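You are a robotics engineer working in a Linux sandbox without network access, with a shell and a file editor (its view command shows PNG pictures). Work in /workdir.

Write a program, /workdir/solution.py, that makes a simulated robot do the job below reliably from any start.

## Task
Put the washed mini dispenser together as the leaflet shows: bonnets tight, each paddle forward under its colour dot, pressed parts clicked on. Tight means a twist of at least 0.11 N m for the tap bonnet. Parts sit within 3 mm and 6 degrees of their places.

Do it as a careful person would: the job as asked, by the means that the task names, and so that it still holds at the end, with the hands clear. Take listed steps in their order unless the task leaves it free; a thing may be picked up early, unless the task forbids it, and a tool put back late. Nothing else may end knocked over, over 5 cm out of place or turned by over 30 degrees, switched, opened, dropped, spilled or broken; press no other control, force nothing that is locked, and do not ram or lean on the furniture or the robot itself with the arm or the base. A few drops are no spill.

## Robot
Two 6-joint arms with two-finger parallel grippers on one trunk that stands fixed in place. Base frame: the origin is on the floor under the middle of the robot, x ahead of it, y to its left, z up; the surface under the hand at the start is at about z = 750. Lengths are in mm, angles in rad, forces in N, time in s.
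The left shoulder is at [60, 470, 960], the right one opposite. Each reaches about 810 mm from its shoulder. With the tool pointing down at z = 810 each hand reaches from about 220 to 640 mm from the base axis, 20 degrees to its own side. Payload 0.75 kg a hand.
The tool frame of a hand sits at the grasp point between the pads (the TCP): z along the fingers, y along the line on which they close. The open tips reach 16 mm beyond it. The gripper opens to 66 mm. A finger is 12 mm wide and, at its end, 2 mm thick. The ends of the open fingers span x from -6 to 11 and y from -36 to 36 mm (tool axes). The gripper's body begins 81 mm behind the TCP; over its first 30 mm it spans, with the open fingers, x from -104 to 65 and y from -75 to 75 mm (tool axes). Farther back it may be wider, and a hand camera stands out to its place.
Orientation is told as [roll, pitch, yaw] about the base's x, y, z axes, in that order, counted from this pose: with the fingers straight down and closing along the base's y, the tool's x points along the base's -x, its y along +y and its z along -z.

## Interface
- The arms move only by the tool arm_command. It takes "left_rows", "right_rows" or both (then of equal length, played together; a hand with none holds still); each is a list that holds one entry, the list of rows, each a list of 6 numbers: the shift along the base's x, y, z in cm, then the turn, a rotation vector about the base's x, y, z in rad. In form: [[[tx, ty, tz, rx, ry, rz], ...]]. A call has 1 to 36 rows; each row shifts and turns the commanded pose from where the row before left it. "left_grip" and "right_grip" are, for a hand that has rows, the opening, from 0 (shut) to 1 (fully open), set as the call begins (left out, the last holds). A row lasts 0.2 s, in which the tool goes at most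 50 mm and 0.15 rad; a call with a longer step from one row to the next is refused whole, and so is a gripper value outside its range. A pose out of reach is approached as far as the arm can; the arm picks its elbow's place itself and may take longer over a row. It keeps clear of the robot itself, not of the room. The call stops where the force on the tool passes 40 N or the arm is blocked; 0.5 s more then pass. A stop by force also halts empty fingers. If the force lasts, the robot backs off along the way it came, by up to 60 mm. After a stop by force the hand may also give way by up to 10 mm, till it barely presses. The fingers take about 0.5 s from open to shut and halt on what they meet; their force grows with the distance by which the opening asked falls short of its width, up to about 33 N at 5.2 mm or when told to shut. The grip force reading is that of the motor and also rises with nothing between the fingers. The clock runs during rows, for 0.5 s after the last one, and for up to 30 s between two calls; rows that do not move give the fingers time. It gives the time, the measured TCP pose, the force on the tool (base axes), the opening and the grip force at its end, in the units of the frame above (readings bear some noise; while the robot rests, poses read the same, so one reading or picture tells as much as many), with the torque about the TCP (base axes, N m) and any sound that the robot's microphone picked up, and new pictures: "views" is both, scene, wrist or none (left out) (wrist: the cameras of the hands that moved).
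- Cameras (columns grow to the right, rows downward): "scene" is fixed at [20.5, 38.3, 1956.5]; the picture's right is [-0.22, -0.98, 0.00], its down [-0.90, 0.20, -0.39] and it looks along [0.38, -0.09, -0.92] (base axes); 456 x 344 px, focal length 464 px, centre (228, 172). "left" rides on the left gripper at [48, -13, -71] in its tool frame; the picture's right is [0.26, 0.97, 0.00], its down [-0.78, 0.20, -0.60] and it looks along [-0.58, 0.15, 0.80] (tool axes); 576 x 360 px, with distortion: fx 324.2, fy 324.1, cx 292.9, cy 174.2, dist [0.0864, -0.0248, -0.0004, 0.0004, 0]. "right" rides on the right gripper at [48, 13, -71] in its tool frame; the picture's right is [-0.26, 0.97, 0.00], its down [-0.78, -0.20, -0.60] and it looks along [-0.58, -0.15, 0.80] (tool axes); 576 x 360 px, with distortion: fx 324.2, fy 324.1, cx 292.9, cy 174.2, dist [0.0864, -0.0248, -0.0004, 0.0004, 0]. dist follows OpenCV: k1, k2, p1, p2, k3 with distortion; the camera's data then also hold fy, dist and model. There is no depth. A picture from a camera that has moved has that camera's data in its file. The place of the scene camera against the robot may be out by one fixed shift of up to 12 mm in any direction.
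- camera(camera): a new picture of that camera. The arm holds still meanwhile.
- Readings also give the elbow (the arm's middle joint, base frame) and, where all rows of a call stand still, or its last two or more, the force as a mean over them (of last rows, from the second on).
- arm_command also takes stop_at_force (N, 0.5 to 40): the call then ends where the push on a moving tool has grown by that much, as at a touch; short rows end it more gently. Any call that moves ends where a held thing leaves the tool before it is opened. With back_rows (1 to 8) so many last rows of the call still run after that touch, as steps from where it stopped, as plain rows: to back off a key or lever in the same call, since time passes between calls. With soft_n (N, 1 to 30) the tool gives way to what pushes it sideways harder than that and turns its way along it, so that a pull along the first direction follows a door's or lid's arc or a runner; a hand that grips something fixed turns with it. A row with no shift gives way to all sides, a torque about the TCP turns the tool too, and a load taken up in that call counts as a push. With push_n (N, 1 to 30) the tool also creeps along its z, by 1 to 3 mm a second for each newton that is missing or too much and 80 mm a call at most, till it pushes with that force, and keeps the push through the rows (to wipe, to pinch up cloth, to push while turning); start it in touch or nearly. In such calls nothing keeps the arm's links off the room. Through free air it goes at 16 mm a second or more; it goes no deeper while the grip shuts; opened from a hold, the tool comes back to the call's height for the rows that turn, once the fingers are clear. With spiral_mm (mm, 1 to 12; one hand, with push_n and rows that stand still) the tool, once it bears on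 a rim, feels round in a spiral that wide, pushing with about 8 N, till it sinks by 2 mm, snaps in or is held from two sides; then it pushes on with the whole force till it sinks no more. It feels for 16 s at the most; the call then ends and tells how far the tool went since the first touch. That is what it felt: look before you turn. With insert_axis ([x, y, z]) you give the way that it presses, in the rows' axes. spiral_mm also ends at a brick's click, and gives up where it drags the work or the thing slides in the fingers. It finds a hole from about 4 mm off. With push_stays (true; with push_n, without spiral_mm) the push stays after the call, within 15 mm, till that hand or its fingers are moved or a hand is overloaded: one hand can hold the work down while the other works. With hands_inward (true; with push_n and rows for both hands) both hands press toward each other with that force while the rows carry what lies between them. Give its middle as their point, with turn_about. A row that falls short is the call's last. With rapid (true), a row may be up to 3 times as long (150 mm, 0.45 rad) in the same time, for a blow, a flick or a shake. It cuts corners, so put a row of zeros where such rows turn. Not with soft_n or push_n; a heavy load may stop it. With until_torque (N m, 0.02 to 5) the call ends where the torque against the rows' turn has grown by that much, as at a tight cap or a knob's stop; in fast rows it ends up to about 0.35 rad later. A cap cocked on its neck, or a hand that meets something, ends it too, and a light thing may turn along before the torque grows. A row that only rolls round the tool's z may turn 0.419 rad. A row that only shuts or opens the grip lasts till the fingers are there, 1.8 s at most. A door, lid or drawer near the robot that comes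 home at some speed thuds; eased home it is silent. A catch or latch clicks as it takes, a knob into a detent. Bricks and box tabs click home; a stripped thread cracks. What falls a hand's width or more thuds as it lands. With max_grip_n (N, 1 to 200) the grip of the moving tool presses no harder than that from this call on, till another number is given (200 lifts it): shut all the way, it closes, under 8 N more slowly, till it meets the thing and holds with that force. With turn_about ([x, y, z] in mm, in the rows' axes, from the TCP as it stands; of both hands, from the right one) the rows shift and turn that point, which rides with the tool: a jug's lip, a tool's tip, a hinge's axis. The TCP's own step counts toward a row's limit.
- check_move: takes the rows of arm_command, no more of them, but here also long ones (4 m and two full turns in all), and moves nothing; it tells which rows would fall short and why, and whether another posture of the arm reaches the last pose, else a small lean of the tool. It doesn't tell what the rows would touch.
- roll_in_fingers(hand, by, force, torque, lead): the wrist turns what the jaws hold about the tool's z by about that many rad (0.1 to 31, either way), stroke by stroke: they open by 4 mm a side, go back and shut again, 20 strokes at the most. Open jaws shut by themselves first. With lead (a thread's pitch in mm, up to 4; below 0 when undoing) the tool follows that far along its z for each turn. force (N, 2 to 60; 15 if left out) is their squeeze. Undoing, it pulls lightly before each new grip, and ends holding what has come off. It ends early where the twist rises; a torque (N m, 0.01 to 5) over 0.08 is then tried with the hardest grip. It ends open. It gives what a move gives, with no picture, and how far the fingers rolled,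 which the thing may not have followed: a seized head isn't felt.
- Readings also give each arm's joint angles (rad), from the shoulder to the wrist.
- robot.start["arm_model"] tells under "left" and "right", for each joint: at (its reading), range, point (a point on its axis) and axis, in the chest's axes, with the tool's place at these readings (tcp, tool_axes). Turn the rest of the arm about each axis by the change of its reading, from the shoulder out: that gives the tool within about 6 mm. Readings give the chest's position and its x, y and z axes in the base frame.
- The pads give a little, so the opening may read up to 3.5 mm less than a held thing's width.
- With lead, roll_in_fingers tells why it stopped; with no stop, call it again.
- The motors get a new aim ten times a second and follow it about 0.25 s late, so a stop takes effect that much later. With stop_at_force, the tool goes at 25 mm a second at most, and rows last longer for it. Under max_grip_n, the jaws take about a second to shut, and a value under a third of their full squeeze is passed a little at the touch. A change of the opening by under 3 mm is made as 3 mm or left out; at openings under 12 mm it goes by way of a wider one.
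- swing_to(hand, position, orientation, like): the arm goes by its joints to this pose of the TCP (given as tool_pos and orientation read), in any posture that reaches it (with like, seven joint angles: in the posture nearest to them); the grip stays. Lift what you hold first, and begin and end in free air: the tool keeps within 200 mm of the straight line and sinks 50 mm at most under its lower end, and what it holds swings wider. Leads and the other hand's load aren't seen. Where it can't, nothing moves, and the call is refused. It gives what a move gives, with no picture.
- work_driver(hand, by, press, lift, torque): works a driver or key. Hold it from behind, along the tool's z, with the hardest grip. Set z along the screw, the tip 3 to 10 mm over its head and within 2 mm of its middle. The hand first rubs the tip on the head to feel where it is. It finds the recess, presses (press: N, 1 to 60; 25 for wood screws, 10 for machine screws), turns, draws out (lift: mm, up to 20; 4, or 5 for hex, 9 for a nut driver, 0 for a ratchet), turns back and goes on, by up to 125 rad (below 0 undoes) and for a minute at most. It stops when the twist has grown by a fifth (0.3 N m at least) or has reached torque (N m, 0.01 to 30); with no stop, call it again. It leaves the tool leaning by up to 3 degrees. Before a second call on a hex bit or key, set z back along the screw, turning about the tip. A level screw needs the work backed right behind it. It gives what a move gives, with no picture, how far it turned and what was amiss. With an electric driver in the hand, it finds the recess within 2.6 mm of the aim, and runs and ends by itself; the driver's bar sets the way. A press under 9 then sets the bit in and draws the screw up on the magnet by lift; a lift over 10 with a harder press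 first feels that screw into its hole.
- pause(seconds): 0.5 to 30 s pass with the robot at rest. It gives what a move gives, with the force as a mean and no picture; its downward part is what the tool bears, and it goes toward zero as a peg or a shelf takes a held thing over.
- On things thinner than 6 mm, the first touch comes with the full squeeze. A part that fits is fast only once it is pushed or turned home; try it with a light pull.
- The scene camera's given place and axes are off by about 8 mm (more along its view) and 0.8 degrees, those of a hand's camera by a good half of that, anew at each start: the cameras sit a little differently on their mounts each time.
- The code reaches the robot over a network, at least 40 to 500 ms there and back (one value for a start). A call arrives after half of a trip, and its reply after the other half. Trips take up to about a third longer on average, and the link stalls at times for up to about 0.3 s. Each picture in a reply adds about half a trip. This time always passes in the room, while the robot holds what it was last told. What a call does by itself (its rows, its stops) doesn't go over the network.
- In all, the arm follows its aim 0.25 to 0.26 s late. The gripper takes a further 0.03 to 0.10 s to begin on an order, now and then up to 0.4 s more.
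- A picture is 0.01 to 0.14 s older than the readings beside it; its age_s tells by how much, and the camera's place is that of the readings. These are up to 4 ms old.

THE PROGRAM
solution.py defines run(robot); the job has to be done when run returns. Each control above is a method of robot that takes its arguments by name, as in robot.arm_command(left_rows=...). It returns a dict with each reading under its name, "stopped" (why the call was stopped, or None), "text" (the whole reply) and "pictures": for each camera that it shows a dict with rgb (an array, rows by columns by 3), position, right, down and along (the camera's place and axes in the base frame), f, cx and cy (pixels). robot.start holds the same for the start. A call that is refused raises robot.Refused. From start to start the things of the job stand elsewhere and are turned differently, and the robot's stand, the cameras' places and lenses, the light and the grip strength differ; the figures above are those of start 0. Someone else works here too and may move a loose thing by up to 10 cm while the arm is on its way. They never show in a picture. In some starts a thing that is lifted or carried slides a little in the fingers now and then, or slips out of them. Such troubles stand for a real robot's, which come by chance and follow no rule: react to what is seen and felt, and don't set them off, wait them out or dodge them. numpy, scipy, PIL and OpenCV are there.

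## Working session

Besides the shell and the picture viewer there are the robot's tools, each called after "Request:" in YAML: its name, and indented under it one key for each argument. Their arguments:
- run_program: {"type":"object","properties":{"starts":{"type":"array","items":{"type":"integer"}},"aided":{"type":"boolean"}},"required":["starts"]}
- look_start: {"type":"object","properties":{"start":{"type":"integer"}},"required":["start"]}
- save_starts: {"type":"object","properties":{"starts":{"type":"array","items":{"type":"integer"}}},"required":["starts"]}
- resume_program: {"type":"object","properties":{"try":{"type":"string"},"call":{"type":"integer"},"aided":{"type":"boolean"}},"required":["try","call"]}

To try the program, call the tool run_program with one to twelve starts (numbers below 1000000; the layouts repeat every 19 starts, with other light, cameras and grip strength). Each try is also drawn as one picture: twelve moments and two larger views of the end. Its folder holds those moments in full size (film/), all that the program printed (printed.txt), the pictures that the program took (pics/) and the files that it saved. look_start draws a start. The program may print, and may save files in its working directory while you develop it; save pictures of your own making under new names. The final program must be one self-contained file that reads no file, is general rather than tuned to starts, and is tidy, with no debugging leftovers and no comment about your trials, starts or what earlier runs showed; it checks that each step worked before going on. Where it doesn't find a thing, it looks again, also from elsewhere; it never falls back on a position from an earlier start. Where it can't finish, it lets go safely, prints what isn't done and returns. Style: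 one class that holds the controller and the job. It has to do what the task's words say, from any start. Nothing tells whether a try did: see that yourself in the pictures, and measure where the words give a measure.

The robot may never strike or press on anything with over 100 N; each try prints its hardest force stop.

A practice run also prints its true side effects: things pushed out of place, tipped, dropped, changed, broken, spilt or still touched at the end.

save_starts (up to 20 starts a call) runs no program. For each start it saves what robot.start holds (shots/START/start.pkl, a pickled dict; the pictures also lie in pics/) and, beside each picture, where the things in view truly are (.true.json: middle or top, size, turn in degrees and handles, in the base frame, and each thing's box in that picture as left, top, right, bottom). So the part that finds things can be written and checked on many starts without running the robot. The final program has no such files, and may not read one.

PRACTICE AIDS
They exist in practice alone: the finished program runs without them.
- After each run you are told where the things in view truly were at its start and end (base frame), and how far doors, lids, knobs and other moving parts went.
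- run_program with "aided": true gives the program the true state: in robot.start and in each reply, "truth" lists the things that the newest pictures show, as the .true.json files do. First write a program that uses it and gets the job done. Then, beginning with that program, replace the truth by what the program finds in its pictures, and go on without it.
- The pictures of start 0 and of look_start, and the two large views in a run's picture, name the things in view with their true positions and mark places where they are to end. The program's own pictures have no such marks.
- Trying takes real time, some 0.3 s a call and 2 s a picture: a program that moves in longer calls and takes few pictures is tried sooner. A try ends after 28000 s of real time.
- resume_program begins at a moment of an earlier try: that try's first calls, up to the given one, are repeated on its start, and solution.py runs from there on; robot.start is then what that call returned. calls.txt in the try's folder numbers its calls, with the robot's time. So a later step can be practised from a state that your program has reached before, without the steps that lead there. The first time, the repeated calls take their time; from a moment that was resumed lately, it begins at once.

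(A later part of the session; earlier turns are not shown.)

```bash
cd /workdir && cat src/c_vis.py src/d_est.py
```

```text
# ---------------------------------------------------------------- pictures

CONTRAST = np.array([[0.33, 0.33, 0.33], [1.0, -1.0, 0.0], [-0.4, -0.4, 0.8]], np.float32)


def prepare(picture):
    """A picture with what the matching needs: smooth colours, their tint and grain, and how they change at two scales."""
    rgb = picture["rgb"].astype(np.float32)
    view = Record(rgb=rgb, smooth=cv2.GaussianBlur(rgb, (0, 0), 0.6), dist=np.array(picture["dist"], float),
                  focal=np.array([picture["f"], picture["fy"]]), centre=np.array([picture["cx"], picture["cy"]]),
                  free=np.zeros(rgb.shape[:2], np.uint8), changes={})
    view.free[3:-3, 3:-3] = 1
    logs = np.log(view.smooth + 10)
    view.tint = logs[..., [0, 2]] - logs[..., [1]]
    view.grain = cv2.GaussianBlur(np.abs(logs - cv2.GaussianBlur(logs, (0, 0), 2.0)).mean(2), (0, 0), 1.5)
    for blur in (1.2, 2.5):
        colours = cv2.GaussianBlur(np.log(rgb + 15), (0, 0), blur) @ CONTRAST.T
        dy, dx = np.gradient(colours * 2.5 * blur, axis=(0, 1))
        view.changes[blur] = np.dstack([(dx * dx - dy * dy).sum(2), 2 * (dx * dy).sum(2)])
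    return view


def project(view, points):
    """Pixels of points given in the camera's frame."""
    flat = points[..., :2] / np.maximum(points[..., 2:], 1.0)
    r2 = np.minimum((flat ** 2).sum(-1, keepdims=True), 2.0)
    return flat * (1 + view.dist[0] * r2 + view.dist[1] * r2 * r2) * view.focal + view.centre


def sight(view, pixel):
    """The direction, in the camera's frame, that a pixel sees."""
    flat = (np.asarray(pixel, float) - view.centre) / view.focal
    for _ in range(5):
        flat = flat + (pixel - project(view, np.r_[flat, 1.0])) / view.focal
    return unit(np.r_[flat, 1.0])


def lookup(image, pixels):
    column = np.clip(pixels[..., 0] + 0.5, 0, image.shape[1] - 1).astype(int)
    return image[np.clip(pixels[..., 1] + 0.5, 0, image.shape[0] - 1).astype(int), column]


def hidden(points, faces, slack=1.2):
    """Which points lie behind one of the triangles; all in the camera's frame."""
    if not len(points):
        return np.zeros(0, bool)
    faces = faces[(np.linalg.det(faces) < -1e-3) & (faces[:, :, 2].max(1) > 1)]
    flat, corners = points[:, :2] / points[:, 2:], faces[:, :, :2] / np.maximum(faces[:, :, 2:], 1e-3)
    faces = faces[((corners.max(1) > flat.min(0)) & (corners.min(1) < flat.max(0))).all(1)]
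    shares = inv(faces.swapaxes(1, 2)).astype(np.float32) @ points.T.astype(np.float32)
    return ((shares.min(1) > -1e-5) & (shares.sum(1) > 1 + slack / norm(points, axis=1))).any(0)


def outline(view, shape, pose, blockers=(), count=300, spacing=3.0, masked=True):
    """Points on the edges of a model that should show, and their directions; pose and result in the camera's frame."""
    start, end, before, after = shape.edges.swapaxes(0, 1)
    toward = inv(pose)[:3, 3] - start
    first, second = (toward * before).sum(1) > 0, (toward * after).sum(1) > 0
    convex = (np.cross(before, after) * (end - start)).sum(1) > 0
    shown = np.where(first == second, first & shape.sharp, convex)
    start, end = carried(pose, start[shown]), carried(pose, end[shown])
    ahead = (start[:, 2] > 20) & (end[:, 2] > 20)
    start, end = start[ahead], end[ahead]
    length = np.r_[0, np.cumsum(np.minimum(norm(project(view, end) - project(view, start), axis=1), 300))]
    spacing = max(spacing, length[-1] / count / 2)
    where = np.interp(np.arange(spacing / 2, length[-1], spacing), length, np.arange(len(length)))
    index = where.astype(int)
    points = start[index] + (where - index)[:, None] * (end - start)[index]
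    keep = lookup(view.free, project(view, points)) >= masked
    keep[keep] = ~hidden(points[keep], np.concatenate([carried(pose, shape.faces), *blockers]))
    return points[keep], unit(end - start)[index][keep]


def across(view, points, directions):
    """Pixels of edge points, and the directions across the edge there."""
    pixels = project(view, points)
    along = unit(project(view, points + 0.1 * directions) - pixels)
    return pixels, along[:, ::-1] * [-1, 1]


def edginess(view, pixels, normals, blur):
    """From 0 to 1, how clearly the picture has an edge of that direction at those pixels."""
    doubled = np.c_[normals[:, 0] ** 2 - normals[:, 1] ** 2, 2 * normals[:, 0] * normals[:, 1]].astype(np.float32)
    change = lookup(view.changes[blur], pixels)
    size = np.sqrt(np.hypot(change[..., 0], change[..., 1])) + 1e-6
    agreement = np.maximum((change * doubled).sum(-1) / size ** 2, 0)
    return np.where(lookup(view.free, pixels) > 0, agreement ** 2 * size / (size + 0.12), 0.12)


def edges_across(view, pixels, normals, reach):
    """For every half pixel along each normal: where exactly an edge lies there, and its contrast, which is 0 for none."""
    steps = np.arange(-reach - 1, reach + 1.01, 0.5)
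    sideways = normals[:, None, None, ::-1] * [-1, 1] * np.array([-1.0, 0.0, 1.0])[:, None]
    line = pixels[:, None] + steps[:, None] * normals[:, None]
    grid = (line[:, :, None] + sideways).reshape(len(pixels), -1, 2).astype(np.float32)
    colours = cv2.remap(view.smooth, grid, None, cv2.INTER_CUBIC).reshape(len(pixels), -1, 3, 3).mean(2)
    contrast = norm((colours[:, 2:] - colours[:, :-2]) @ CONTRAST.T, axis=2) / (colours.mean((1, 2)) + 15)[:, None]
    low, middle, high = contrast[:, :-2], contrast[:, 1:-1], contrast[:, 2:]
    peak = (middle >= low) & (middle >= high) & (lookup(view.free, line[:, 2:-2]) > 0)
    fine = 0.25 * (low - high) / np.minimum(low - 2 * middle + high, -1e-9)
    return steps[2:-2] + np.clip(fine, -0.5, 0.5), middle * peak


def pixel_slopes(view, points, pose):
    """How the pixels of a model's points move with a step of its pose."""
    by_point = np.stack([(project(view, points + 0.01 * axis) - project(view, points)) / 0.01 for axis in np.eye(3)], -1)
    return np.concatenate([by_point, np.cross((points - pose[:3, 3])[:, None], by_point)], -1)


def refine(view, shape, guess, doubt, blockers, step, reach, rivals=0):
    """Draws a model's outline onto the edges within reach of it; see match.

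    Rivals start some pixels off, in case it lies on the wrong one of two close edges.
    """
    pose, prior = nudged(guess, step), inv(doubt)
    points, directions = outline(view, shape, pose, blockers)
    if len(points) < 12:
        return None
    pixels, normals = across(view, points, directions)
    gaps, contrasts = edges_across(view, pixels, normals, reach + 6 * bool(rivals))
    rows = np.einsum("ni,nij->nj", normals, pixel_slopes(view, points, pose))
    scatter = np.linalg.cholesky(inv(prior / 3 + rows.T @ rows / len(rows) / 1.2 ** 2))
    tries = step + np.r_[np.zeros((1, 6)), np.random.default_rng(0).normal(size=(rivals, 6))] @ scatter.T
    targets, each = gaps + (rows @ step)[:, None], np.arange(len(rows))
    for _ in range(4 if rivals else 1):
        off = (targets - (tries @ rows.T)[..., None]) / (0.7 * reach)
        nearest = (np.log(contrasts + 1e-30) - off ** 2).argmax(2)
        target, contrast = targets[each, nearest], contrasts[each, nearest]
        trust = contrast ** 2 / (contrast ** 2 + 0.04 ** 2) * min(1.0, 60 / len(points)) / 0.6 ** 2
        for _ in range(4):
            weighted = rows.T * (trust / (1 + ((target - tries @ rows.T) / (0.3 * reach)) ** 2))[:, None]
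            covers = inv(prior + weighted @ rows)
            tries = (covers @ (weighted @ target[..., None]))[..., 0]
    share = np.mean((np.abs(target - tries @ rows.T) < 1.0) & (contrast > 0.02), axis=1)
    surprise = np.sqrt((tries @ prior * tries).sum(1))
    merit = share - 0.008 * surprise ** 2
    best = merit.argmax()
    return Record(step=tries[best], cover=covers[best], count=len(rows), share=share[best], surprise=surprise[best], merit=merit[best])


def match(view, shape, guess, doubt, blockers=()):
    """Fits a model to the picture, from a guess of its pose in the camera's frame and that guess's covariance.

    Gives the step from the guess, its covariance, and the share of the outline that the picture bears out.
    """
    step, random, root = np.zeros(6), np.random.default_rng(0), np.linalg.cholesky(doubt)
    points, directions = outline(view, shape, guess, blockers, count=150)
    if len(points) < 12:
        return None
    pixels, normals = across(view, points, directions)
    moves = pixel_slopes(view, points, guess) @ root
    spread, tries = np.sqrt(np.median((moves ** 2).sum((1, 2)))), np.zeros((1, 6))
    for width in (w for w in (1.3, 0.5, 0.25, 0.12, 0.06) if w * spread > 0.7):
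        tries = np.vstack([tries, tries[random.integers(len(tries), size=1500)] + width * random.normal(size=(1500, 6))])
        places = pixels + (tries @ moves.reshape(-1, 6).T).reshape(len(tries), -1, 2)
        merit = edginess(view, places, normals, 2.5 if width * spread > 3 else 1.2).mean(1)
        tries = tries[np.argsort(0.004 * (tries ** 2).sum(1) - merit)[:12]]
        step = root @ tries[0]
    fits = [Record(step=step)]
    for reach, rivals in ((4.0, 0), (3.0, 0), (2.0, 0), (1.5, 0), (2.0, 80), (2.0, 0), (1.5, 0)):
        if rivals and not 0.4 < fits[-1].share < 0.9:
            break
        fits.append(refine(view, shape, guess, doubt, blockers, fits[-1].step, reach, rivals))
        if fits[-1] is None:
            return None
    return fits[-1] if fits[-1].merit > fits[4].merit + 0.02 else fits[4]


# ---------------------------------------------------------------- the controller and the job

ARM_DOUBT = np.r_[np.array([1.2, 0.7, 0.5, 2.5, 1.8, 2.2]) * DEG, 7, 7, 3]
WOBBLE = np.r_[[0.5] * 3, [0.12 * DEG] * 3]  # what the arm's error model leaves over; it changes with the posture
MOUNT_DOUBT = np.r_[[4.0] * 3, [0.5 * DEG] * 3]
GRASP_DOUBT = np.r_[1.0, 0.5, 0.7, np.array([1.5, 1, 1.5]) * DEG]


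def doubts(xy, z, tilt, yaw):
    return np.array([xy, xy, z, tilt * DEG, tilt * DEG, yaw * DEG])


class Assembler:
    def __init__(self, robot):
        self.robot, self.reply, self.fast = robot, robot.start, False
        self.state, self.cover, self.things = np.zeros(0), np.zeros((0, 0)), []
        self.left, self.right = self.add_arm("left"), self.add_arm("right")
        self.dispenser = self.add_thing("dispenser", dispenser_model())
        self.surroundings = self.add_thing("surroundings", surroundings_model())
        names = [*KINDS, "plunger", "spring", "bonnet"]
        self.parts = [self.add_thing(name, KINDS[name].shape, KINDS[name]) for name in sorted(names, key=names.index)]
        self.spare = self.add_unknowns(doubts(0.1, 0.1, 0.05, 0.05))
        self.steps = self.seats()

    # ------------------------------------------------------------ the filter

    def add_unknowns(self, doubt):
        index = len(self.state) + np.arange(len(doubt))
        self.state, self.cover = np.pad(self.state, (0, len(doubt))), np.pad(self.cover, (0, len(doubt)))
        self.cover[index, index] = np.square(doubt)
        return index

    def add_arm(self, name):
        arm = Record(number=name, name=name, parent=None, anchor=None, index=self.add_unknowns(np.r_[ARM_DOUBT, 3, 3, 3, WOBBLE[3:]]),
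                     joints=self.read_joints(name), width=self.reply[name + "_gripper_width"])
        self.state[arm.index[8]] = -4.0  # the arms hang a little lower than they read
        arm.white = np.zeros(2)
        self.restart(arm, 1.0)
        picture = self.reply["pictures"][name]
        axes = Rotation.from_matrix(np.array([picture["right"], picture["down"], picture["along"]]).T).as_rotvec()
        arm.camera = Record(parent=arm, index=self.add_unknowns(MOUNT_DOUBT),
                            anchor=inv(forward(arm.joints)[0]) @ frame(picture["position"] - SHOULDER[name], axes))
        return arm

    def add_thing(self, name, shape, kind=None):
        thing = Record(number=len(self.things), name=name, shape=shape, kind=kind, parent=None, anchor=None, hint=None,
                       origin=None, grasp=None, index=self.add_unknowns(np.ones(6)))
        self.things.append(thing)
        return thing

    def other(self, arm):
        return self.left if arm is self.right else self.right

    def read_joints(self, name):
        """The six angles that move; those of the left arm are read as in a mirror."""
        return np.delete(self.reply[name + "_joint angles"], 2) * ([-1, 1, 1, -1, 1, -1] if name == "left" else 1)

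    def put(self, thing, pose, doubt, parent=None):
        """Starts a thing's estimate anew, at a pose in its parent's frame."""
        thing.anchor, thing.parent = pose, parent
        self.state[thing.index] = self.cover[thing.index] = self.cover[:, thing.index] = 0
        self.loosen(thing, doubt)

    def loosen(self, thing, doubt):
        """Adds to the doubt of a thing's pose: one figure for each axis, or rows of steps that it may have taken."""
        steps = np.diag(doubt) if np.ndim(doubt) == 1 else doubt
        self.cover[np.ix_(thing.index, thing.index)] += steps.T @ steps

    def note_joints(self, arm, joints):
        """Takes a new reading; the farther the arm went, the less is known of its wobble."""
        went, index = norm(joints - arm.joints), arm.index[9:]
        kept = np.exp(-went / 0.5 - min(went / 0.02, 0.15))
        self.state[index] *= kept
        self.cover[index] *= kept
        self.cover[:, index] *= kept
        self.cover[index, index] += (1 - kept ** 2) * WOBBLE ** 2
        arm.joints = joints

    def where(self, thing, state=None):
        """The true pose of an arm's tool, a camera or a thing."""
        own = (self.state if state is None else state)[thing.index]
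        if thing.anchor is None:
            return nudged(forward(thing.joints + own[:6])[0], own[9:] + np.r_[SHOULDER[thing.name] + own[6:9], 0, 0, 0])
        pose = nudged(thing.anchor, own)
        return pose if thing.parent is None else self.where(thing.parent, state) @ pose

    def seen_from(self, camera, thing):
        """A thing's pose in a camera's frame, and how that changes with the filter's state."""
        index, links = set(), [camera, thing]
        for link in links:
            index.update(link.index)
            links += [link.parent] if link.parent else []
        index = sorted(index)

        def relative(values):
            state = self.state.copy()
            state[index] = values
            return inv(self.where(camera, state)) @ self.where(thing, state)

        pose, jacobian = relative(self.state[index]), np.zeros((6, len(self.state)))
        jacobian[:, index] = slopes(lambda values: step_to(pose, relative(values)), self.state[index])
        return pose, jacobian

    def learn(self, view, thing, fitter):
        """Lets the fitter correct a thing's expected pose in a picture, and spreads that over the filter's state."""
        guess, jacobian = self.seen_from(view.arm.camera, thing)
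        doubt = jacobian @ self.cover @ jacobian.T + np.diag(doubts(0.03, 0.03, 0.02, 0.02) ** 2)
        fit = fitter(guess, doubt)
        if fit:
            gain = self.cover @ jacobian.T @ inv(doubt)
            change = gain @ fit.step
            self.state += change
            self.state += gain @ step_to(inv(self.where(view.arm.camera)) @ self.where(thing), nudged(guess, fit.step))
            self.cover += np.diag((0.03 * change) ** 2) - gain @ (doubt - fit.cover) @ gain.T
            self.cover = (self.cover + self.cover.T) / 2
        return fit

    def observe(self, view, thing, least=0.55):
        """The match of a thing where it is expected, or None; with it, its estimate and the arm's get better."""
        def fitter(guess, doubt):
            fit = self.last_fit = match(view, thing.shape, guess, doubt, self.blockers(view, thing))
            if fit and fit.share > least and fit.surprise < 6 and self.grain_fits(view, thing, nudged(guess, fit.step)):
                return fit
        return self.learn(view, thing, fitter)

    @staticmethod
    def grain_fits(view, thing, pose):
        """Tells the coils of a spring from smooth things with a like outline."""
        return not thing.kind or lookup(view.grain, project(view, carried(pose, thing.kind.probes))).mean() > 0.6 * thing.kind.grain

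    def track(self, view, thing, doubt, least=0.55):
        """Whether a thing shows that may have moved by up to about that much."""
        before, best = (self.state, self.cover), (0.0, self.state, self.cover)
        for rank, share in enumerate((0.06, 0.3, 1.0)):
            self.state, self.cover = (values.copy() for values in before)
            self.loosen(thing, share * doubt)
            fit = self.observe(view, thing, least)
            merit = fit.merit - 0.55 * rank / np.sqrt(fit.count) if fit else 0
            if merit > best[0]:
                best = merit, self.state, self.cover
            if best[0] > 0.88:
                break
        merit, self.state, self.cover = best
        return merit > 0

    def blockers(self, view, but):
        if but.parent is view.arm:
            return []
        into = inv(self.where(view.arm.camera))
        return [carried(into @ self.where(thing), thing.shape.faces) for thing in self.things
                if thing not in (but, self.surroundings) and thing.anchor is not None]

    # ------------------------------------------------------------ looking

    def take_view(self, arm, **changes):
        view = prepare({**self.reply["pictures"][arm.name], **changes})
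        view.arm = arm
        return view

    def snap(self, arm, grip=None):
        self.send(arm, np.zeros((1, 6)), grip, views="wrist")
        view = self.take_view(arm)
        self.mask_fingers(view)
        return view

    def mask_fingers(self, view):
        into = inv(self.where(view.arm.camera)) @ self.where(view.arm)
        for side in (1, -1):
            corners = carried(into, finger(view.arm.width, side, 0.8).faces).reshape(-1, 3)
            cv2.fillConvexPoly(view.free, cv2.convexHull(project(view, corners[corners[:, 2] > 3]).astype(np.int32)), 0)

    def calibrate_camera(self, arm):
        """The fingers tell how the camera sits on the hand.

        The brighter of two pictures has them before a light ground. The first fit is to their bare outline.
        """
        self.park(arm)
        rgb = np.maximum(self.robot.start["pictures"][arm.name]["rgb"], self.snap(arm).rgb.astype(np.uint8))
        fingers = Record(kind=None, parent=arm, anchor=np.eye(4), index=self.spare, shape=finger_edges(arm.width))
        for darkest in (0.6 * cv2.threshold(rgb[..., 1], 0, 255, cv2.THRESH_OTSU)[0], 0):
            self.loosen(arm.camera, MOUNT_DOUBT / 4)
            self.observe(self.take_view(arm, rgb=np.maximum(rgb, darkest)), fingers)
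```

```bash
cd /workdir && cat src/e_mov.py src/f_fnd.py
```

```text
    # ------------------------------------------------------------ moving

    def joints_for(self, arm, poses):
        """The joint readings at which the tool truly has this pose, or these."""
        own = self.state[arm.index]
        return inverse(frame(-SHOULDER[arm.name] - own[6:9] - own[9:12]) @ poses) - own[:6]

    def send(self, arm, steps, grip=None, **options):
        """One call of the arm, with its readings taken in."""
        options[arm.name + "_rows"] = [(np.array(steps) * [0.1, 0.1, 0.1, 1, 1, 1]).tolist()]
        if grip is not None:
            options[arm.name + "_grip"] = grip / 66
        try:
            self.reply = self.robot.arm_command(**options)
        except self.robot.Refused:
            self.reply = {**self.reply, "stopped": "refused"}
        self.note_joints(arm, self.read_joints(arm.name))
        arm.width = self.reply[arm.name + "_gripper_width"]
        self.fast = self.fast or any(sound in self.reply.get("heard", "") for sound in ("snap", "click"))
        if self.reply["stopped"]:
            self.restart(arm, 2.5)
        return not self.reply["stopped"]

    @staticmethod
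    def restart(arm, doubt):
        """The command is now about where the arm is."""
        arm.aim, arm.trend, arm.aim_cover = command(arm.joints), np.zeros(6), np.diag((doubt * AIM_DOUBT) ** 2)

    @staticmethod
    def adapt(arm, trend):
        """Joints that have just slid freely, each its way, tell where the commanded pose truly is."""
        def aim(change):
            return inverse(frame(change[:3]) @ forward(arm.aim)[0] @ frame(turn=change[3:]))

        rows, slid = slopes(aim, np.zeros(6)), (trend != 0) & (arm.joints[2] > JOINT_LOW[2])
        cover = arm.aim_cover + np.diag((0.06 * AIM_DOUBT) ** 2)
        gain = cover @ rows[slid].T @ inv(rows[slid] @ cover @ rows[slid].T + np.diag(SLIP[slid] ** 2))
        arm.aim = aim(gain @ np.clip(command(arm.joints, trend) - arm.aim, -0.06, 0.06)[slid])
        arm.aim_cover = cover - gain @ rows[slid] @ cover

    def drive(self, arm, aims, pace=32.0, rest=2, wait=0, **options):
        """Commands the joints through these rows of angles, easing into the last. False if it was stopped."""
        steps = [np.zeros(6)] * wait
        for first, last in zip([arm.aim, *aims], aims):
            poses = forward(np.linspace(first, last, 9))[0]
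            shift, turn = 8 * np.max([norm(step_to(a, b).reshape(2, 3), axis=1) for a, b in zip(poses, poses[1:])], axis=0)
            span = shift + 60 * turn
            count = int(max(span / pace, max(turn, norm(last - first)) / 0.135)) + 1
            shares = np.linspace(0, 1, count + 1)
            if last is aims[-1] and span > 6:
                shares = np.r_[shares[:-1], 1 - np.array([0.4, 0.12, 0]) / count]
            poses = forward(first + shares[:, None] * (last - first))[0]
            steps += [step_to(a, b) for a, b in zip(poses, poses[1:])]
        steps, arm.aim = steps + [np.zeros(6)] * rest, aims[-1]
        return all(self.send(arm, steps[at:at + 36], **options) for at in range(0, len(steps), 36))

    def follow(self, arm, path, force=None, **options):
        """Goes through rows of joint angles, each joint commanded ahead by its friction. False if it was stopped.

        A force tells that the fingertips are in touch, and how they are to push on the way.
        """
        aims, before, went = [], arm.joints, np.zeros(6)
        for joints in path:
            trend = np.where(np.abs(joints - before) > 0.4 * SLIP, np.sign(joints - before), 0)
            push = 0 if force is None else self.leverage(arm, joints, PINCH).T @ force / STIFFNESS
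            if (trend != arm.trend)[1:3].any():
                aims.append(command(before, 0.7 * trend) + push)
            aims.append(command(joints, trend) + push)
            went = np.where(trend == arm.trend, went, 0) + np.abs(joints - before)
            before, arm.trend = joints, trend
        arrived = self.drive(arm, aims, **options)
        if arrived and force is None:
            self.adapt(arm, arm.trend * (went > 3 * SLIP))
        return arrived

    def relax(self, arm):
        """Takes the push off the tool, and leaves it where it is."""
        arm.trend = np.zeros(6)
        return self.drive(arm, [command(arm.joints)], pace=8.0, rest=1)

    def leverage(self, arm, joints, point):
        """How a point of the tool shifts with each joint."""
        return slopes(lambda q: carried(forward(q)[0], point), joints + self.state[arm.index[:6]])

    def above(self, arm, tool, point, height):
        """The joint angles from which steering a point of the tool down that far gives this pose."""
        return self.lifted(arm, self.joints_for(arm, tool), point, height)

    def lifted(self, arm, joints, point, height):
        """These joint angles, with a point of the tool taken straight up by the shoulder and the wrist."""
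        joints, count = joints.copy(), int(height / 12) + 1
        for _ in range(count):
            joints[FINE] += np.linalg.solve(self.leverage(arm, joints, point)[:, FINE], height / count * UP)
        return joints

    def steer(self, arm, point, place, force=None, **options):
        """Aims a point of the tool at a place near by and no higher; in touch, to push with that force there.

        It turns few joints, as each of them sticks and slips by about a millimetre.
        """
        lever, error = self.leverage(arm, arm.joints, point), place - carried(self.where(arm), point)
        for used in ([1, 3, 4], FINE):
            change = np.zeros(6)
            change[used] = np.linalg.solve(lever[:, used], error)
            if change[1] < 1e-3:
                change[1], change[used[1:]] = 0, np.linalg.solve(lever[:2, used[1:]], error[:2])
            if abs(change[3]) < 0.009:
                break
        change = np.clip(change, -0.12, 0.12) * (np.abs(change) > [1e-3, 0, 0, 2.6e-3, 2.6e-3, 0])
        before, trend = arm.joints, np.sign(change)
        trend[1] = 1 if change[1] or force is not None else 0.4
        change[3:5] = trend[3:5] * np.maximum(np.abs(change[3:5]) - 1.7e-3, 2.6e-3)
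        aim = command(before + change, trend) + (0 if force is None else lever.T @ force / STIFFNESS)
        ready = arm.aim.copy()
        ready[1] = min(aim[1], command(before, 0.6)[1])
        aims, arm.trend = [ready, aim] if ready[1] > arm.aim[1] + 0.004 else [aim], trend
        arrived = self.drive(arm, aims, **{"pace": 3.0, **options})
        if arrived and force is None:
            self.adapt(arm, np.sign(arm.joints - before) * (np.abs(arm.joints - before) > 2.5e-3))
        return arrived

    def settle(self, arm, point, place, within=0.65, tries=5):
        """Steers through free air till the point is over the place; gives how far to the side it still is."""
        for attempt in range(tries + 1):
            error = place - carried(self.where(arm), point)
            if (norm(error[:2]) < within and error[2] > -1.5) or attempt == tries or norm(error) > 50:
                return norm(error[:2])
            self.steer(arm, point, place)

    def grip(self, arm, width, **options):
        return self.send(arm, np.zeros((1, 6)), grip=width, **options)

    # ------------------------------------------------------------ planning

    def obstacles(self, arm, but=None, more=np.zeros((0, 3))):
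        """All that the arm has to keep off, as a tree of points."""
        points = [carried(self.where(thing), thing.shape.points) for thing in self.things
                  if thing.anchor is not None and thing.parent is not arm and thing is not but]
        return cKDTree(np.vstack([*points, more]), balanced_tree=False)

    def clearances(self, arm, joints, tree, width, load=None, rise=0.0):
        """For each row of joint angles, the room to spare round the arm and its load; negative where out of reach."""
        own = self.state[arm.index]
        base = SHOULDER[arm.name] + own[6:9] + rise * UP
        tools, elbows = forward(joints + own[:6])
        body = hand_points(width)
        points = np.vstack([body, carried(arm.camera.anchor, CAMERA_POINTS)])
        gaps = np.interp(points[:, 2], [-80, -10], [4.0, 1.5])
        if load is not None:
            points, gaps = np.vstack([points, load]), np.r_[gaps, np.zeros(len(load))]
        points = carried(tools, points) + base
        wrists = tools[:, :3, 3] - HAND * tools[:, :3, 2]
        forearms = np.linspace(elbows, wrists, 8).swapaxes(0, 1) + base
        trunk = points[..., 0] + np.maximum(points[..., 2] - 800, 0) - np.where(np.arange(len(gaps)) < len(body), 218, 170)
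        room = np.min([tree.query(points, distance_upper_bound=25)[0], points[..., 2] - TABLE, trunk], axis=0) - gaps
        room = np.minimum(room.min(1), tree.query(forearms, distance_upper_bound=70)[0].min(1) - 50)
        return np.where(((joints > JOINT_LOW) & (joints < JOINT_HIGH)).all(1), np.minimum(room, 20), -99)

    def load_of(self, arm):
        held = [thing for thing in self.things if thing.parent is arm]
        if held:
            points = held[0].shape.points
            return carried(inv(self.where(arm)) @ self.where(held[0]), points[::len(points) // 500 + 1])

    def route(self, arm, goal):
        """A short and clear way by the joints to these joint angles, and the least room at its corners; or None."""
        tree = self.obstacles(arm, more=carried(self.where(self.other(arm)), PALM_POINTS))
        load, ends = self.load_of(arm), np.array([arm.joints, goal])

        def lengths(a, b):
            return norm((a[:, None] - b) * [550, 550, 350, 120, 200, 60], axis=2)

        def room(joints):
            return self.clearances(arm, np.clip(joints, JOINT_LOW + 1e-3, JOINT_HIGH - 1e-3), tree, arm.width, load)

        def lack(joints):
            """By how much the room falls short of a margin, which is less near the ends; infinite where it won't do."""
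            there, need = room(joints), np.minimum((spare - 1 + 0.1 * lengths(joints, ends)).min(1), 15)
            return np.where(there >= np.minimum(need - 3, 0.3 * need), np.maximum(need - there, 0), np.inf)

        spare, corners = room(ends), []
        for joints in ends:
            tool = forward(joints)[0]
            radial = spun(heading(tool[:3, 3]))[:3, :3]
            shifts = product((30, -15, -55, -130), (0, 90, -90), (15, 50, 115, 210, 320))
            corners += [np.maximum(inverse(frame(radial @ shift) @ tool), [-9, -9, BENT, -9, -9, -9]) for shift in shifts]
            corners += [self.lifted(arm, joints, PINCH, height) for height in (20, 45, 90, 140)]
        corners = np.clip(corners, JOINT_LOW + 0.03, JOINT_HIGH - 0.03)
        nodes = np.vstack([ends, corners[(lack(corners) < 7) & (np.abs(corners[:, 3]) < 1.3)]])
        length = lengths(nodes, nodes)
        cost, tested = 1.15 * length + 60, np.zeros(length.shape, bool)
        for _ in range(500):
            way, toward = [0], dijkstra(cost, indices=1, return_predecessors=True)[1]
            if toward[0] < 0:
                break
            while way[-1] != 1:
                way.append(toward[way[-1]])
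            legs = [leg for leg in zip(way, way[1:]) if not tested[leg]]
            if not legs:
                self.log('route', _, len(way), round(sum(cost[leg] - length[leg] for leg in zip(way, way[1:]))), spare)
                return list(nodes[way[1:]]), min([20, *room(nodes[way])[1:-1]])
            a, b = min(legs, key=lambda leg: length[leg])
            steps = np.linspace(nodes[a], nodes[b], int(length[a, b] / 18) + 3)
            short = lack(steps)
            cost[a, b] = cost[b, a] = length[a, b] + 30 + 25 * short.max()
            tested[a, b] = tested[b, a] = True
            if short.max() > 5:  # other legs that pass near the same place are likely no better
                apart = lengths(nodes, steps[short == short.max()])
                detour = (apart[:, None] + apart).min(2) - length
                cost += ~tested * (detour * (detour + 2 * length) < 70 ** 2) * 60
        self.log('route NONE', _, spare)
        return None

    def go(self, arm, goal, **options):
        way = self.route(arm, goal)
        return way is not None and self.follow(arm, way[0], pace=np.clip(2.2 * way[1], 12, 32), **options)

    def park(self, arm):
        joints = self.joints_for(arm, frame((300, 450 * np.sign(SHOULDER[arm.name][1]), 1080)) @ tool_axes(0, 0.2))
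        return norm(joints - arm.joints) < 0.2 or self.go(arm, joints)

    def travel(self, arm, goal, **options):
        """Takes an arm to these joint angles, with the other one out of its way."""
        return self.park(self.other(arm)) and self.go(arm, goal, **options)

    def glide(self, arm, goal, **options):
        """Takes the tool to a pose along a straight line."""
        here = self.where(arm)
        step = step_to(here, goal)
        shares = np.linspace(0, 1, int(max(norm(step[:3]) / 20, norm(step[3:]) / 0.1)) + 2)
        path = self.joints_for(arm, np.array([nudged(here, share * step) for share in shares]))
        return self.follow(arm, np.clip(path[1:] - path[0] + arm.joints, JOINT_LOW, JOINT_HIGH + 0.03), **options)

    def viewpoint(self, arm, target, distance, slope, azimuth, low=0.15):
        """The tool pose from which the camera sees the target between the open fingers, low by that share."""
        mount = inv(self.where(arm)) @ self.where(arm.camera)
        ray = mount[:3, :3] @ unit(np.array([0.05 if arm is self.left else -0.05, -low, 1.0]))
        tool = tool_axes(azimuth, 0) @ spun(np.arctan2(ray[1], -ray[0]))
        tool = frame(turn=np.cross(UP, spun(azimuth)[:3, 0]) * (slope - np.arcsin(ray[2]))) @ tool
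        tool[:3, 3] = target - tool[:3, :3] @ (mount[:3, 3] + distance * ray)
        return tool

    def look(self, arm, target, distance, slope, swing=0.0, low=0.15):
        """A picture of a place from about that far, that steep, and swung that far from the shoulder's side; or None."""
        azimuth, tree = heading(target - SHOULDER[arm.name]) + swing, self.obstacles(arm)
        changes = sorted(product((0, 25, 50, 90, 140), (0, -8, 8, -16, -26), (0, 15, -15, 35, -35)),
                         key=lambda c: c[0] / 3 + abs(c[1]) + abs(c[2]) / 2)
        poses = [self.viewpoint(arm, target, distance + more, slope + steeper * DEG, azimuth + aside * DEG, low)
                 for more, steeper, aside in changes]
        for joints in self.joints_for(arm, np.array(poses)):
            room = self.clearances(arm, joints[None], tree, arm.width, self.load_of(arm))[0]
            if joints[2] > BENT and room > 12 and self.travel(arm, joints):
                return self.snap(arm)
        return None

    # ------------------------------------------------------------ finding things

    def on_level(self, view, pixel, height):
        """Where a pixel's line of sight meets a level."""
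        camera = self.where(view.arm.camera)
        ray = camera[:3, :3] @ sight(view, pixel)
        return camera[:3, 3] + ray * (height - camera[2, 3]) / min(ray[2], -0.02)

    def spot_dispenser(self, view):
        """Looks for the red dot with the blue dot beside it, and for the rest of the dispenser round them."""
        dots, blobs = np.array(list(DOTS.values())), []
        for strength in (view.tint[..., 0], view.tint[..., 1] - view.tint[..., 0]):
            _, _, stats, centres = cv2.connectedComponentsWithStats(np.uint8(strength > 0.4) & view.free)
            blobs.append(centres[(stats[:, 4] > 25) & (stats[:, 4] < 1200)])
        for pixels in product(*blobs):
            red, blue = (self.on_level(view, pixel, TABLE + dots[0, 2]) for pixel in pixels)
            yaw = heading(red - blue) - np.pi / 2
            if abs(norm(red - blue) / norm(dots[0] - dots[1]) - 1) > 0.3 or abs(yaw) > 0.8:
                continue

            def through_dots(guess, doubt):
                points = carried(guess, dots)
                rows = pixel_slopes(view, points, guess).reshape(4, 6)
                cover = inv(inv(doubt) + rows.T @ rows)
                return Record(step=cover @ rows.T @ (pixels - project(view, points)).ravel(), cover=cover)

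            before = self.state.copy(), self.cover.copy(), self.dispenser.anchor
            self.put(self.dispenser, frame((red + blue) / 2, yaw * UP) @ frame(-dots.mean(0)), doubts(60, 0.01, 0.01, 15))
            self.learn(view, self.dispenser, through_dots)
            if self.observe(view, self.dispenser, least=0.75):
                return True
            self.state, self.cover, self.dispenser.anchor = before
        return False

    def find_dispenser(self, arm):
        for y, slope, azimuth in ((-75, 35, 0), (-75, 47, 0), (-75, 41, -17), (-75, 41, 17), (-200, 41, 0), (-75, 41, 35)):
            pose = self.viewpoint(arm, np.array([200, y, 1150]), 0, slope * DEG, azimuth * DEG, low=0.3)
            if self.travel(arm, self.joints_for(arm, pose)) and self.spot_dispenser(self.snap(arm)):
                return True
        return False

    def calibrate(self, arm, swings):
        """Pictures of the dispenser from several postures tell the arm's errors."""
        seen = 0
        for spot, distance, slope, swing in swings:
            view = self.look(arm, carried(self.where(self.dispenser), spot), distance, slope * DEG, swing * DEG)
            if view is not None and self.observe(view, self.dispenser):
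                bright = view.tint[view.smooth[..., 1] > np.median(view.smooth[..., 1])]
                seen += 1
                arm.white += (np.median(bright, axis=0) - arm.white) / seen
        return seen

    def likeness(self, view, part, pixels):
        """From 0 to 1, how well the picture has the part's colour at those pixels."""
        off = norm(lookup(view.tint, pixels) - view.arm.white - part.kind.tint, axis=-1)
        grainy = np.minimum(lookup(view.grain, pixels) / part.kind.grain, 1) * lookup(view.free, pixels)
        return grainy * np.exp(-0.5 * (off / (0.09 + 0.25 * norm(part.kind.tint))) ** 2)

    def sightings(self, view, part):
        """Free places on the table where the picture has the part's colour and outline, the likeliest first."""
        shape, camera, floor = part.shape, self.where(view.arm.camera), TRAY_FLOOR + part.kind.floor
        into, size = inv(camera), (shape.high - shape.low)[:2].min()
        spacing = np.clip(size / 9, 2.0, 5.0)
        places = np.mgrid[-400:400:spacing, -400:400:spacing, 0:1].reshape(3, -1).T + [*camera[:2, 3], floor]
        seen = carried(into, places)
        places = places[(seen[:, 2] > 40) & (norm(seen, axis=1) < 270 + 4 * size)
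                        & (lookup(view.free, project(view, seen)) > 0)]
        taken = np.vstack([carried(self.where(thing), thing.shape.points) for thing in self.things
                           if thing is not part and thing.anchor is not None and thing.parent is None])
        places = places[np.isinf(cKDTree(taken).query(places + 8 * UP, distance_upper_bound=9)[0])]
        places = places[~hidden(carried(into, places), carried(into @ self.where(self.surroundings), self.surroundings.shape.faces))]
        found = []
        for yaw in np.arange(0, 360 / part.kind.turns, 9) if part.kind.turns else [0]:
            rest = spun(yaw * DEG)
            probes = carried(into, places[:, None] + carried(rest, part.kind.probes))
            colour = self.likeness(view, part, project(view, probes)).mean(1)
            spots, colour = places[colour > 0.4], colour[colour > 0.4]
            cells = np.unique(np.round(spots / 90), axis=0, return_inverse=True)[1].ravel()
            for group, fitting in ((spots[cells == cell], colour[cells == cell]) for cell in set(cells)):
                middle = group.mean(0)
                points, directions = outline(view, shape, into @ frame(middle) @ rest, count=25, masked=False)
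                pixels = project(view, points + ((group - middle) @ into[:3, :3].T)[:, None])
                merit = edginess(view, pixels, across(view, points, directions)[1], 2.5 if size > 22 else 1.2).mean(1)
                merit *= np.sqrt(fitting)
                found += [(merit[best], frame(group[best]) @ rest) for best in np.argsort(-merit)[:40]]
        chosen = []
        for merit, pose in sorted(found, key=lambda item: -item[0]):
            if merit > 0.15 and all(norm(pose[:3, 3] - other[:3, 3]) > 10 for other in chosen) and len(chosen) < 4:
                chosen.append(pose)
        return chosen

    def search(self, view, part):
        """Whether the part is anywhere in the picture; if so, its estimate starts anew there.

        The grille looks much the same one slat farther on, and a spring has to be told from print by the plain ground round it.
        """
        doubt, poses = doubts(4, 1.5, 2, 7 if part.kind.turns else 0.1), self.sightings(view, part)
        best, into = (0.7 if part.name == "spring" else 0.78, None), inv(self.where(view.arm.camera))
        if part.name == "grille":
            poses = [pose @ frame((0, SLAT * count, 0)) for pose in poses[:2] for count in range(-2, 3)]
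        for pose in poses:
            axes = np.kron(np.eye(2), into[:3, :3])
            fit = match(view, part.shape, into @ pose, axes @ np.diag(doubt ** 2) @ axes.T, self.blockers(view, part))
            whole = len(outline(view, part.shape, into @ pose, masked=False)[0])
            self.last_fit = fit
            if fit and fit.count > 0.7 * whole:
                seen = nudged(into @ pose, fit.step)
                inside, around = (project(view, carried(seen, points)) for points in (part.kind.probes, ring(17, 0)))
                if part.name != "spring" or lookup(view.grain, inside).mean() > 3.8 * np.median(lookup(view.grain, around)):
                    merit = fit.share - max(0.65 - self.likeness(view, part, inside).mean(), 0)
                    best = max(best, (merit, inv(into) @ seen), key=lambda found: found[0])
        if best[1] is None:
            return False
        self.put(part, frame((*best[1][:2, 3], TRAY_FLOOR + part.kind.floor)) @ spun(heading(best[1][:2, 0])), doubt)
        if not self.observe(view, part):
            self.forget(part)
        return part.anchor is not None

    def survey(self, arm, spots, parts):
        """Looks at one spot after another till all these parts are found."""
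        for spot in spots:
            if all(part.anchor is not None for part in parts):
                break
            view = self.look(arm, spot, 250, 62 * DEG)
            if view is not None:
                for part in self.review(view, self.loose()):
                    self.forget(part)
                for part in parts:
                    if part.anchor is None:
                        self.search(view, part)
        return all(part.anchor is not None for part in parts)

    def shown(self, view, thing):
        """The share of a thing's outline that should show in a picture."""
        pose = inv(self.where(view.arm.camera)) @ self.where(thing)
        whole = outline(view, thing.shape, pose, masked=False)[0]
        return len(outline(view, thing.shape, pose, self.blockers(view, thing))[0]) / max(len(whole), 25)

    def review(self, view, things):
        """Corrects the estimates of those things that show well; gives the ones that aren't where they were."""
        return [thing for thing in things
                if thing.anchor is not None and self.shown(view, thing) > 0.6 and not self.observe(view, thing)]

    def loose(self):
        return [part for part in self.parts if part.parent is None]

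    def forget(self, part):
        """The part isn't where it was thought to be; that place is the first to look at."""
        part.hint = np.r_[self.where(part)[:2, 3], TRAY_FLOOR]
        part.anchor, part.parent, part.shape = None, None, part.kind.shape

    def locate(self, part):
        """Looks for a part where it last was, then all over the trays and the table before the dispenser."""
        first = self.left if part in self.parts[:4] else self.right
        spots = [(arm, carried(self.where(self.surroundings), spot)) for arm in (first, self.other(first)) for spot in SPOTS[arm.name]]
        if part.hint is not None:
            near = self.left if part.hint[1] > 130 else self.right
            spots = [(near, part.hint + [x, y, 0]) for x, y in ((0, 0), (-50, -60), (-50, 60), (60, 0))] + spots
        return any(self.survey(arm, [spot], [part]) for arm, spot in spots)

    def fitted(self):
        return [part for part in self.parts if part.parent not in (None, self.left, self.right)]

    def check_dispenser(self, view, base=None, but=None):
        """Corrects the estimates of the dispenser, which may have been nudged, and of the parts on it.

        A base is a part that counts even where little of it shows.
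        """
        self.track(view, self.dispenser, doubts(5, 0, 0, 1.5), least=0.7)
        for part in self.fitted():
            if part is not but and (part is base or self.shown(view, part) > 0.6):
                self.observe(view, part)

    def look_over(self):
        """Looks from farther off where the dispenser is now, anew if need be, and at the parts that can move on it."""
        arm, seen = self.right, False
        for spot, distance, slope, swing in OVERVIEWS:
            view = self.look(arm, carried(self.where(self.dispenser), spot), distance, slope * DEG, swing * DEG)
            if view is not None and self.track(view, self.dispenser, doubts(15, 0, 0, 5), least=0.7):
                seen = True
                for part in self.fitted():
                    if part.name in PLAY and self.shown(view, part) > 0.5:
                        self.track(view, part, PLAY[part.name], least=0.75)
        if not seen and self.find_dispenser(arm):
            self.calibrate(arm, VIEWS["right"])
```

```bash
cd /workdir && cat src/g_hnd.py
```

```text
    # ------------------------------------------------------------ handling parts

    def merits(self, arm, tools, width, tree):
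        """How well the arm can take each of these tool poses, from above; minus infinity where it can't."""
        joints = self.joints_for(arm, tools)
        merit = np.full(len(tools), -np.inf)
        able = ((joints > WORK_LOW) & (joints < WORK_HIGH)).all(1)
        if able.any():
            q = joints[able]
            room = np.minimum(self.clearances(arm, q, tree, width), self.clearances(arm, q, tree, width, rise=28) + 1)
            strain = np.maximum([1.1, 0.8, 0.75] - q[:, [2, 2, 4]], 0) @ [8, 20, 12] + np.abs(q[:, [3, 5]]) @ [1, 0.7]
            merit[able] = np.where(room > -1, np.minimum(room, 4) - strain, -np.inf)
        return merit

    def resting(self, part):
        """A loose part's pose, set level."""
        pose = self.where(part)
        return frame(carried(pose, part.kind.hold)) @ spun(heading(pose[:2, 0])) @ frame(-part.kind.hold)

    def plan(self, arm, part, start, goal):
        """The best way to take a part from one pose to another: the tool's pose at the start, and its merit."""
        kind, tree = part.kind, self.obstacles(arm, but=part)
        azimuths = [-90 * DEG, 90 * DEG] if part.name == "pan" else [-15 * DEG, 0, 15 * DEG] if kind.turns == 1 else [0]
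        spins = np.array([spun(angle) for angle in np.linspace(0, 2 * np.pi, kind.turns or 24, endpoint=False)])
        starts, ends = start @ spins, goal @ spins
        own = part.shape.points[(norm(part.shape.points - kind.hold, axis=1) > 17) & (part.shape.points[:, 2] > kind.hold[2] - 3)]
        around = cKDTree(np.vstack([tree.data, carried(start, own)]), balanced_tree=False)
        best = Record(merit=-np.inf, arm=arm, log=None)
        for azimuth, lean in product(azimuths, LEANS):
            grasp = frame(kind.hold) @ tool_axes(azimuth, lean) @ frame(-PINCH)
            there = self.merits(arm, ends @ grasp, kind.width + 7, tree)
            if there.max() > -np.inf:
                here = self.merits(arm, starts @ grasp, opening(part), around)
                merit = here.max() + there.max() - lean * (3 + 20 * lean * (kind.turns == 1)) - (arm is self.left)
                if merit > best.merit:
                    best = Record(merit=merit, arm=arm, tool=starts[here.argmax()] @ grasp, spin=spins[here.argmax()])
                    best.log = f'lean {lean / DEG:.0f} here {here.max():.1f} there {there.max():.1f} q {self.joints_for(arm, ends[there.argmax()] @ grasp)}'
        self.log('plan', arm.name, part.name, best.log)
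        return best

    def best_plan(self, part, start, goal):
        return max((self.plan(arm, part, start, goal) for arm in (self.right, self.left)), key=lambda plan: plan.merit)

    def holds(self, arm, part):
        return -4.5 < arm.width - part.kind.width < 2.5 and self.reply[arm.name + "_grip_force"] > 3

    def inspect(self, view, part):
        """Whether the held part shows in the fingers, where it may have slid down or swung about the pads."""
        lever = self.foot(view.arm, part) - PINCH
        slides = np.c_[np.vstack([5 * self.where(view.arm)[2, :3], np.diag([1.5, 0.3, 1.5])]), np.zeros((4, 3))]
        swings = [np.r_[np.cross(axis, lever), axis] for axis in np.diag([3, 10, 3]) * DEG]
        return self.holds(view.arm, part) and self.track(view, part, np.vstack([slides, swings]), 0.45 if part.name == "collar" else 0.55)

    def backed(self, arm, tool, ways):
        """Joint angles with the tool drawn back and up, in the first of these ways that leaves the open hand room."""
        joints = self.joints_for(arm, np.array([raised(tool @ frame(-back * UP), up) for back, up in ways]))
        joints = np.vstack([joints[joints[:, 2] > BENT], self.above(arm, tool, PINCH, 30)])
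        return joints[np.minimum(self.clearances(arm, joints, self.obstacles(arm), 66), 3).argmax()]

    def take(self, part, plan):
        """Picks a part up. False if it wasn't there, or doesn't show in the fingers."""
        arm, offset = plan.arm, inv(self.resting(part)) @ plan.tool
        self.log('take', arm.name, part.name, round(plan.merit, 1), plan.log)
        if not self.travel(arm, self.backed(arm, plan.tool, ((32, 14), (10, 30), (0, 22))), grip=66):
            return False
        view = self.snap(arm)
        if not self.track(view, part, doubts(8, 0, 0, 8 * bool(part.kind.turns)), least=0.65):
            self.forget(part)
            return False
        self.review(view, [other for other in self.loose() if other is not part])
        tool = self.resting(part) @ offset
        self.follow(arm, [self.above(arm, tool, PINCH, 16)], grip=opening(part), pace=12.0)
        self.steer(arm, PINCH, carried(tool, PINCH) + 2 * UP)
        self.settle(arm, PINCH, carried(tool, PINCH), within=1.0, tries=2)
        self.log('at grasp', step_to(self.where(arm), tool) * DG)
        if norm(step_to(self.where(arm), tool)[:3]) < 3.8:
            self.grip(arm, 0, max_grip_n=SQUEEZE.get(part.name, 200))
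        self.log('width', arm.width, self.reply[arm.name + '_grip_force'])
        if not self.holds(arm, part):
            self.withdraw(arm, opening(part))
            self.confirm(arm, part)
            return False
        if part.parent is None:
            part.origin = self.resting(part)
        held = inv(self.where(arm)) @ self.where(part) @ plan.spin
        if not part.kind.turns:
            held = held @ spun(heading(held[1, :2]) - np.pi / 2)
        held[1, 3] -= carried(held, part.kind.hold)[1]
        part.shape, part.grasp = part.kind.pinched, held
        self.put(part, held, GRASP_DOUBT, arm)
        self.follow(arm, [self.lifted(arm, arm.joints, PINCH, 35)], pace=10.0)
        return self.inspect(self.snap(arm), part)

    def withdraw(self, arm, width):
        """Opens the fingers that far, and draws them up and back."""
        self.grip(arm, width)
        self.follow(arm, [self.backed(arm, self.where(arm), ((15, 22), (0, 32), (32, 6)))], pace=10.0)

    def release(self, arm, part, level, base=None):
        """Lets go of a part that is to rest at that level, on the table or on that thing, and has a look at it."""
        self.relax(arm)
        pose = self.resting(part)
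        pose[2, 3], part.shape = level, part.kind.shape
        self.put(part, pose if base is None else inv(self.where(base)) @ pose, doubts(1.2, 0.8, 1, 1.5 if part.kind.turns else 0.1), base)
        self.withdraw(arm, part.kind.width + 14)
        return self.confirm(arm, part)

    def confirm(self, arm, part):
        """Whether a part is about where it was left. Where it doesn't show well, more looks are taken from farther off."""
        for least, slope, turn in ((0.72, None, 4), (0.65, 55, 12), (0.55, 35, 25)):
            least, turn = (0.75, turn) if part.kind.turns == 1 else (least, 4 * bool(part.kind.turns))
            view = self.look(arm, carried(self.where(part), part.kind.hold), 200, slope * DEG) if slope else self.snap(arm, grip=66)
            if view is not None:
                if part.parent is not None:
                    self.check_dispenser(view, but=part)
                if self.track(view, part, doubts(5, 5, 4, turn), least):
                    return True
        self.forget(part)
        return False

    def foot(self, arm, part):
        """The held part's origin, in the tool's frame."""
        return (inv(self.where(arm)) @ self.where(part))[:3, 3]

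    def tool_for(self, arm, part, pose):
        """The tool's pose that gives the held part this pose."""
        return pose @ inv(self.where(part)) @ self.where(arm)

    def best_spin(self, arm, part, pose):
        """Of the turns in which the held part looks the same, the one in which the arm can best set it there; or None."""
        spins = np.array([spun(angle) for angle in np.linspace(0, 2 * np.pi, part.kind.turns or 36, endpoint=False)])
        merit = self.merits(arm, self.tool_for(arm, part, pose @ spins), part.kind.width + 4, self.obstacles(arm))
        self.log('spin merit', merit.max())
        return spins[merit.argmax()] if merit.max() > -np.inf else None

    def set_down(self, arm, part, pose):
        """Sets the held part on the table."""
        spin = self.best_spin(arm, part, pose)
        if spin is None or not self.travel(arm, self.above(arm, self.tool_for(arm, part, pose @ spin), self.foot(arm, part), 20)):
            return False
        for height, force in ((4, 0), (-3, 2)):
            self.steer(arm, self.foot(arm, part), pose[:3, 3] + height * UP, -force * UP)
            self.state_of('set', arm, part, pose @ spin)
        return self.release(arm, part, pose[2, 3])

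    def best_tool(self, arm, spot, point, width, but=None, before=(0, 0, 0)):
        """The best tool pose that has this point of the tool at a spot, and just before that far from it; or None."""
        toward = heading(spot - SHOULDER[arm.name])
        tools = np.array([frame(spot) @ tool_axes(toward + swing, lean) @ frame(-point)
                          for lean, swing in product(LEANS, np.arange(-60, 61, 15) * DEG)])
        tree = self.obstacles(arm, but)
        merit = np.minimum(*(self.merits(arm, poses, width, tree) for poses in (tools, frame(before) @ tools))) + 2 * np.abs(tools[:, 2, 2])
        self.log('tool merit', merit.max(), self.joints_for(arm, tools[merit.argmax()]), np.arccos(-tools[merit.argmax()][2, 2]) / DEG)
        return tools[merit.argmax()] if merit.max() > -np.inf else None

    def spare_spot(self, part, yaw=0.0, across=(-60, 110)):
        """A free place on the table before the dispenser and between the trays, where both arms reach; or None."""
        table, points = self.where(self.surroundings), carried(spun(yaw), part.shape.points[::5])
        taken = [carried(self.where(thing), thing.shape.points) for thing in self.things
                 if thing is not part and thing.anchor is not None]
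        tree = cKDTree(np.vstack([*taken, carried(table, TRAYS)]), balanced_tree=False)

        def room(spot):
            return min(tree.query(carried(table, points + spot), distance_upper_bound=30)[0].min(), 30)

        def drawback(spot):
            place = carried(table, spot)
            left, right = (norm((place - shoulder)[:2]) for shoulder in SHOULDER.values())
            cramped = 3 * max(-195 - spot[0], 0) + 3 * max(300 - place[0], 0)
            return max(left - 30, right) + cramped - np.interp(room(spot), [0, 7, 30], [0, 714, 760])

        spot = min(product(range(-220, -149, 5), range(across[0], across[1] + 1, 10), [0]), key=drawback)
        self.log('spot', part.name, spot, round(room(spot)))
        return table @ frame(spot, yaw * UP) if room(spot) > (6 if part.kind.turns else 0) else None

    def relay_spots(self, part):
        """Places from which a hand may take a part anew: before the dispenser and, for a paddle, on the emptied tray."""
        if not part.kind.turns:
            return [self.spare_spot(part)]
        spots = [self.spare_spot(part, yaw * DEG, (y, y + 40)) for yaw, y in product((-55, -25, -10, 15), (-30, 20, 70))]
        on_tray = self.where(self.surroundings) @ frame((-70, -205, TRAY_FLOOR - TABLE), -40 * DEG * UP)
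        room = self.obstacles(self.right, but=part).query(carried(on_tray, part.shape.points))[0].min()
        return spots + [on_tray] * bool(part.kind.turns == 1 and room > 15)

    def free_hand(self, arm, spot=None):
        """Sets down what the hand still holds, at that spot or else where it came from; or notes that it is gone.

        A part that has swung too far in the fingers for that is set back as it was taken, and rights itself on the tray.
        """
        for part in (part for part in self.parts if part.parent is arm):
            for attempt, pose in enumerate((spot, part.origin, self.spare_spot(part), part.origin)):
                if pose is not None and part.parent is arm and self.holds(arm, part):
                    if attempt == 3:
                        self.put(part, part.grasp, GRASP_DOUBT, arm)
                    self.set_down(arm, part, pose)
            if part.parent is arm and not self.holds(arm, part):
                self.forget(part)

    def relay(self, part, goal, direct):
        """Sets a part down where a hand can take it to its goal with clearly more than that merit. False if it can't."""
        onward = [(self.best_plan(part, spot, goal).merit, spot) for spot in self.relay_spots(part) if spot is not None]
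        best = Record(merit=direct + 3, plan=None)
        for merit, spot in sorted(onward, key=lambda pair: -pair[0]):
            if merit > best.merit:
                plan = self.best_plan(part, self.resting(part), spot)
                if min(merit, plan.merit + 4) > best.merit:
                    best = Record(merit=min(merit, plan.merit + 4), plan=plan, spot=spot)
        if best.plan:
            self.log('relay', best.plan.arm.name, direct, best.merit, best.spot[:3, 3] - self.where(self.surroundings)[:3, 3], heading(best.spot[:2, 0]) / DEG)
            self.free_hand(best.plan.arm, best.spot if self.take(part, best.plan) else None)
        return bool(best.plan)

    def shift(self, arm, way):
        """Slides the dispenser that far over the table, by its blue tap."""
        def spot():
            return carried(self.where(self.dispenser), TAPS["blue"] - 11 * UP)

        tool = self.best_tool(arm, spot(), PINCH, 42)
        if tool is None or not self.travel(arm, self.above(arm, tool, PINCH, 30), grip=42):
            return
        self.check_dispenser(self.snap(arm))
        self.settle(arm, PINCH, spot(), within=1.5, tries=3)
        self.grip(arm, 0, max_grip_n=200)
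        start = self.where(arm)
        for _ in range(3):
            left = (start[:3, 3] + way - self.where(arm)[:3, 3]) @ unit(way)
            if left > 3:
                self.glide(arm, frame(way) @ start, force=10 * unit(way), pace=4.0)
                self.state_of(f'shift {step_to(start, self.where(arm)) * DG} {self.true("mini disp")}', arm)
        self.relax(arm)
        went = step_to(start, self.where(arm))[:3] * [1, 1, 0]
        self.put(self.dispenser, frame(went) @ self.where(self.dispenser), doubts(5, 0.01, 0.01, 3))
        self.withdraw(arm, 46)
        self.calibrate(arm, VIEWS["right"][:3])
```

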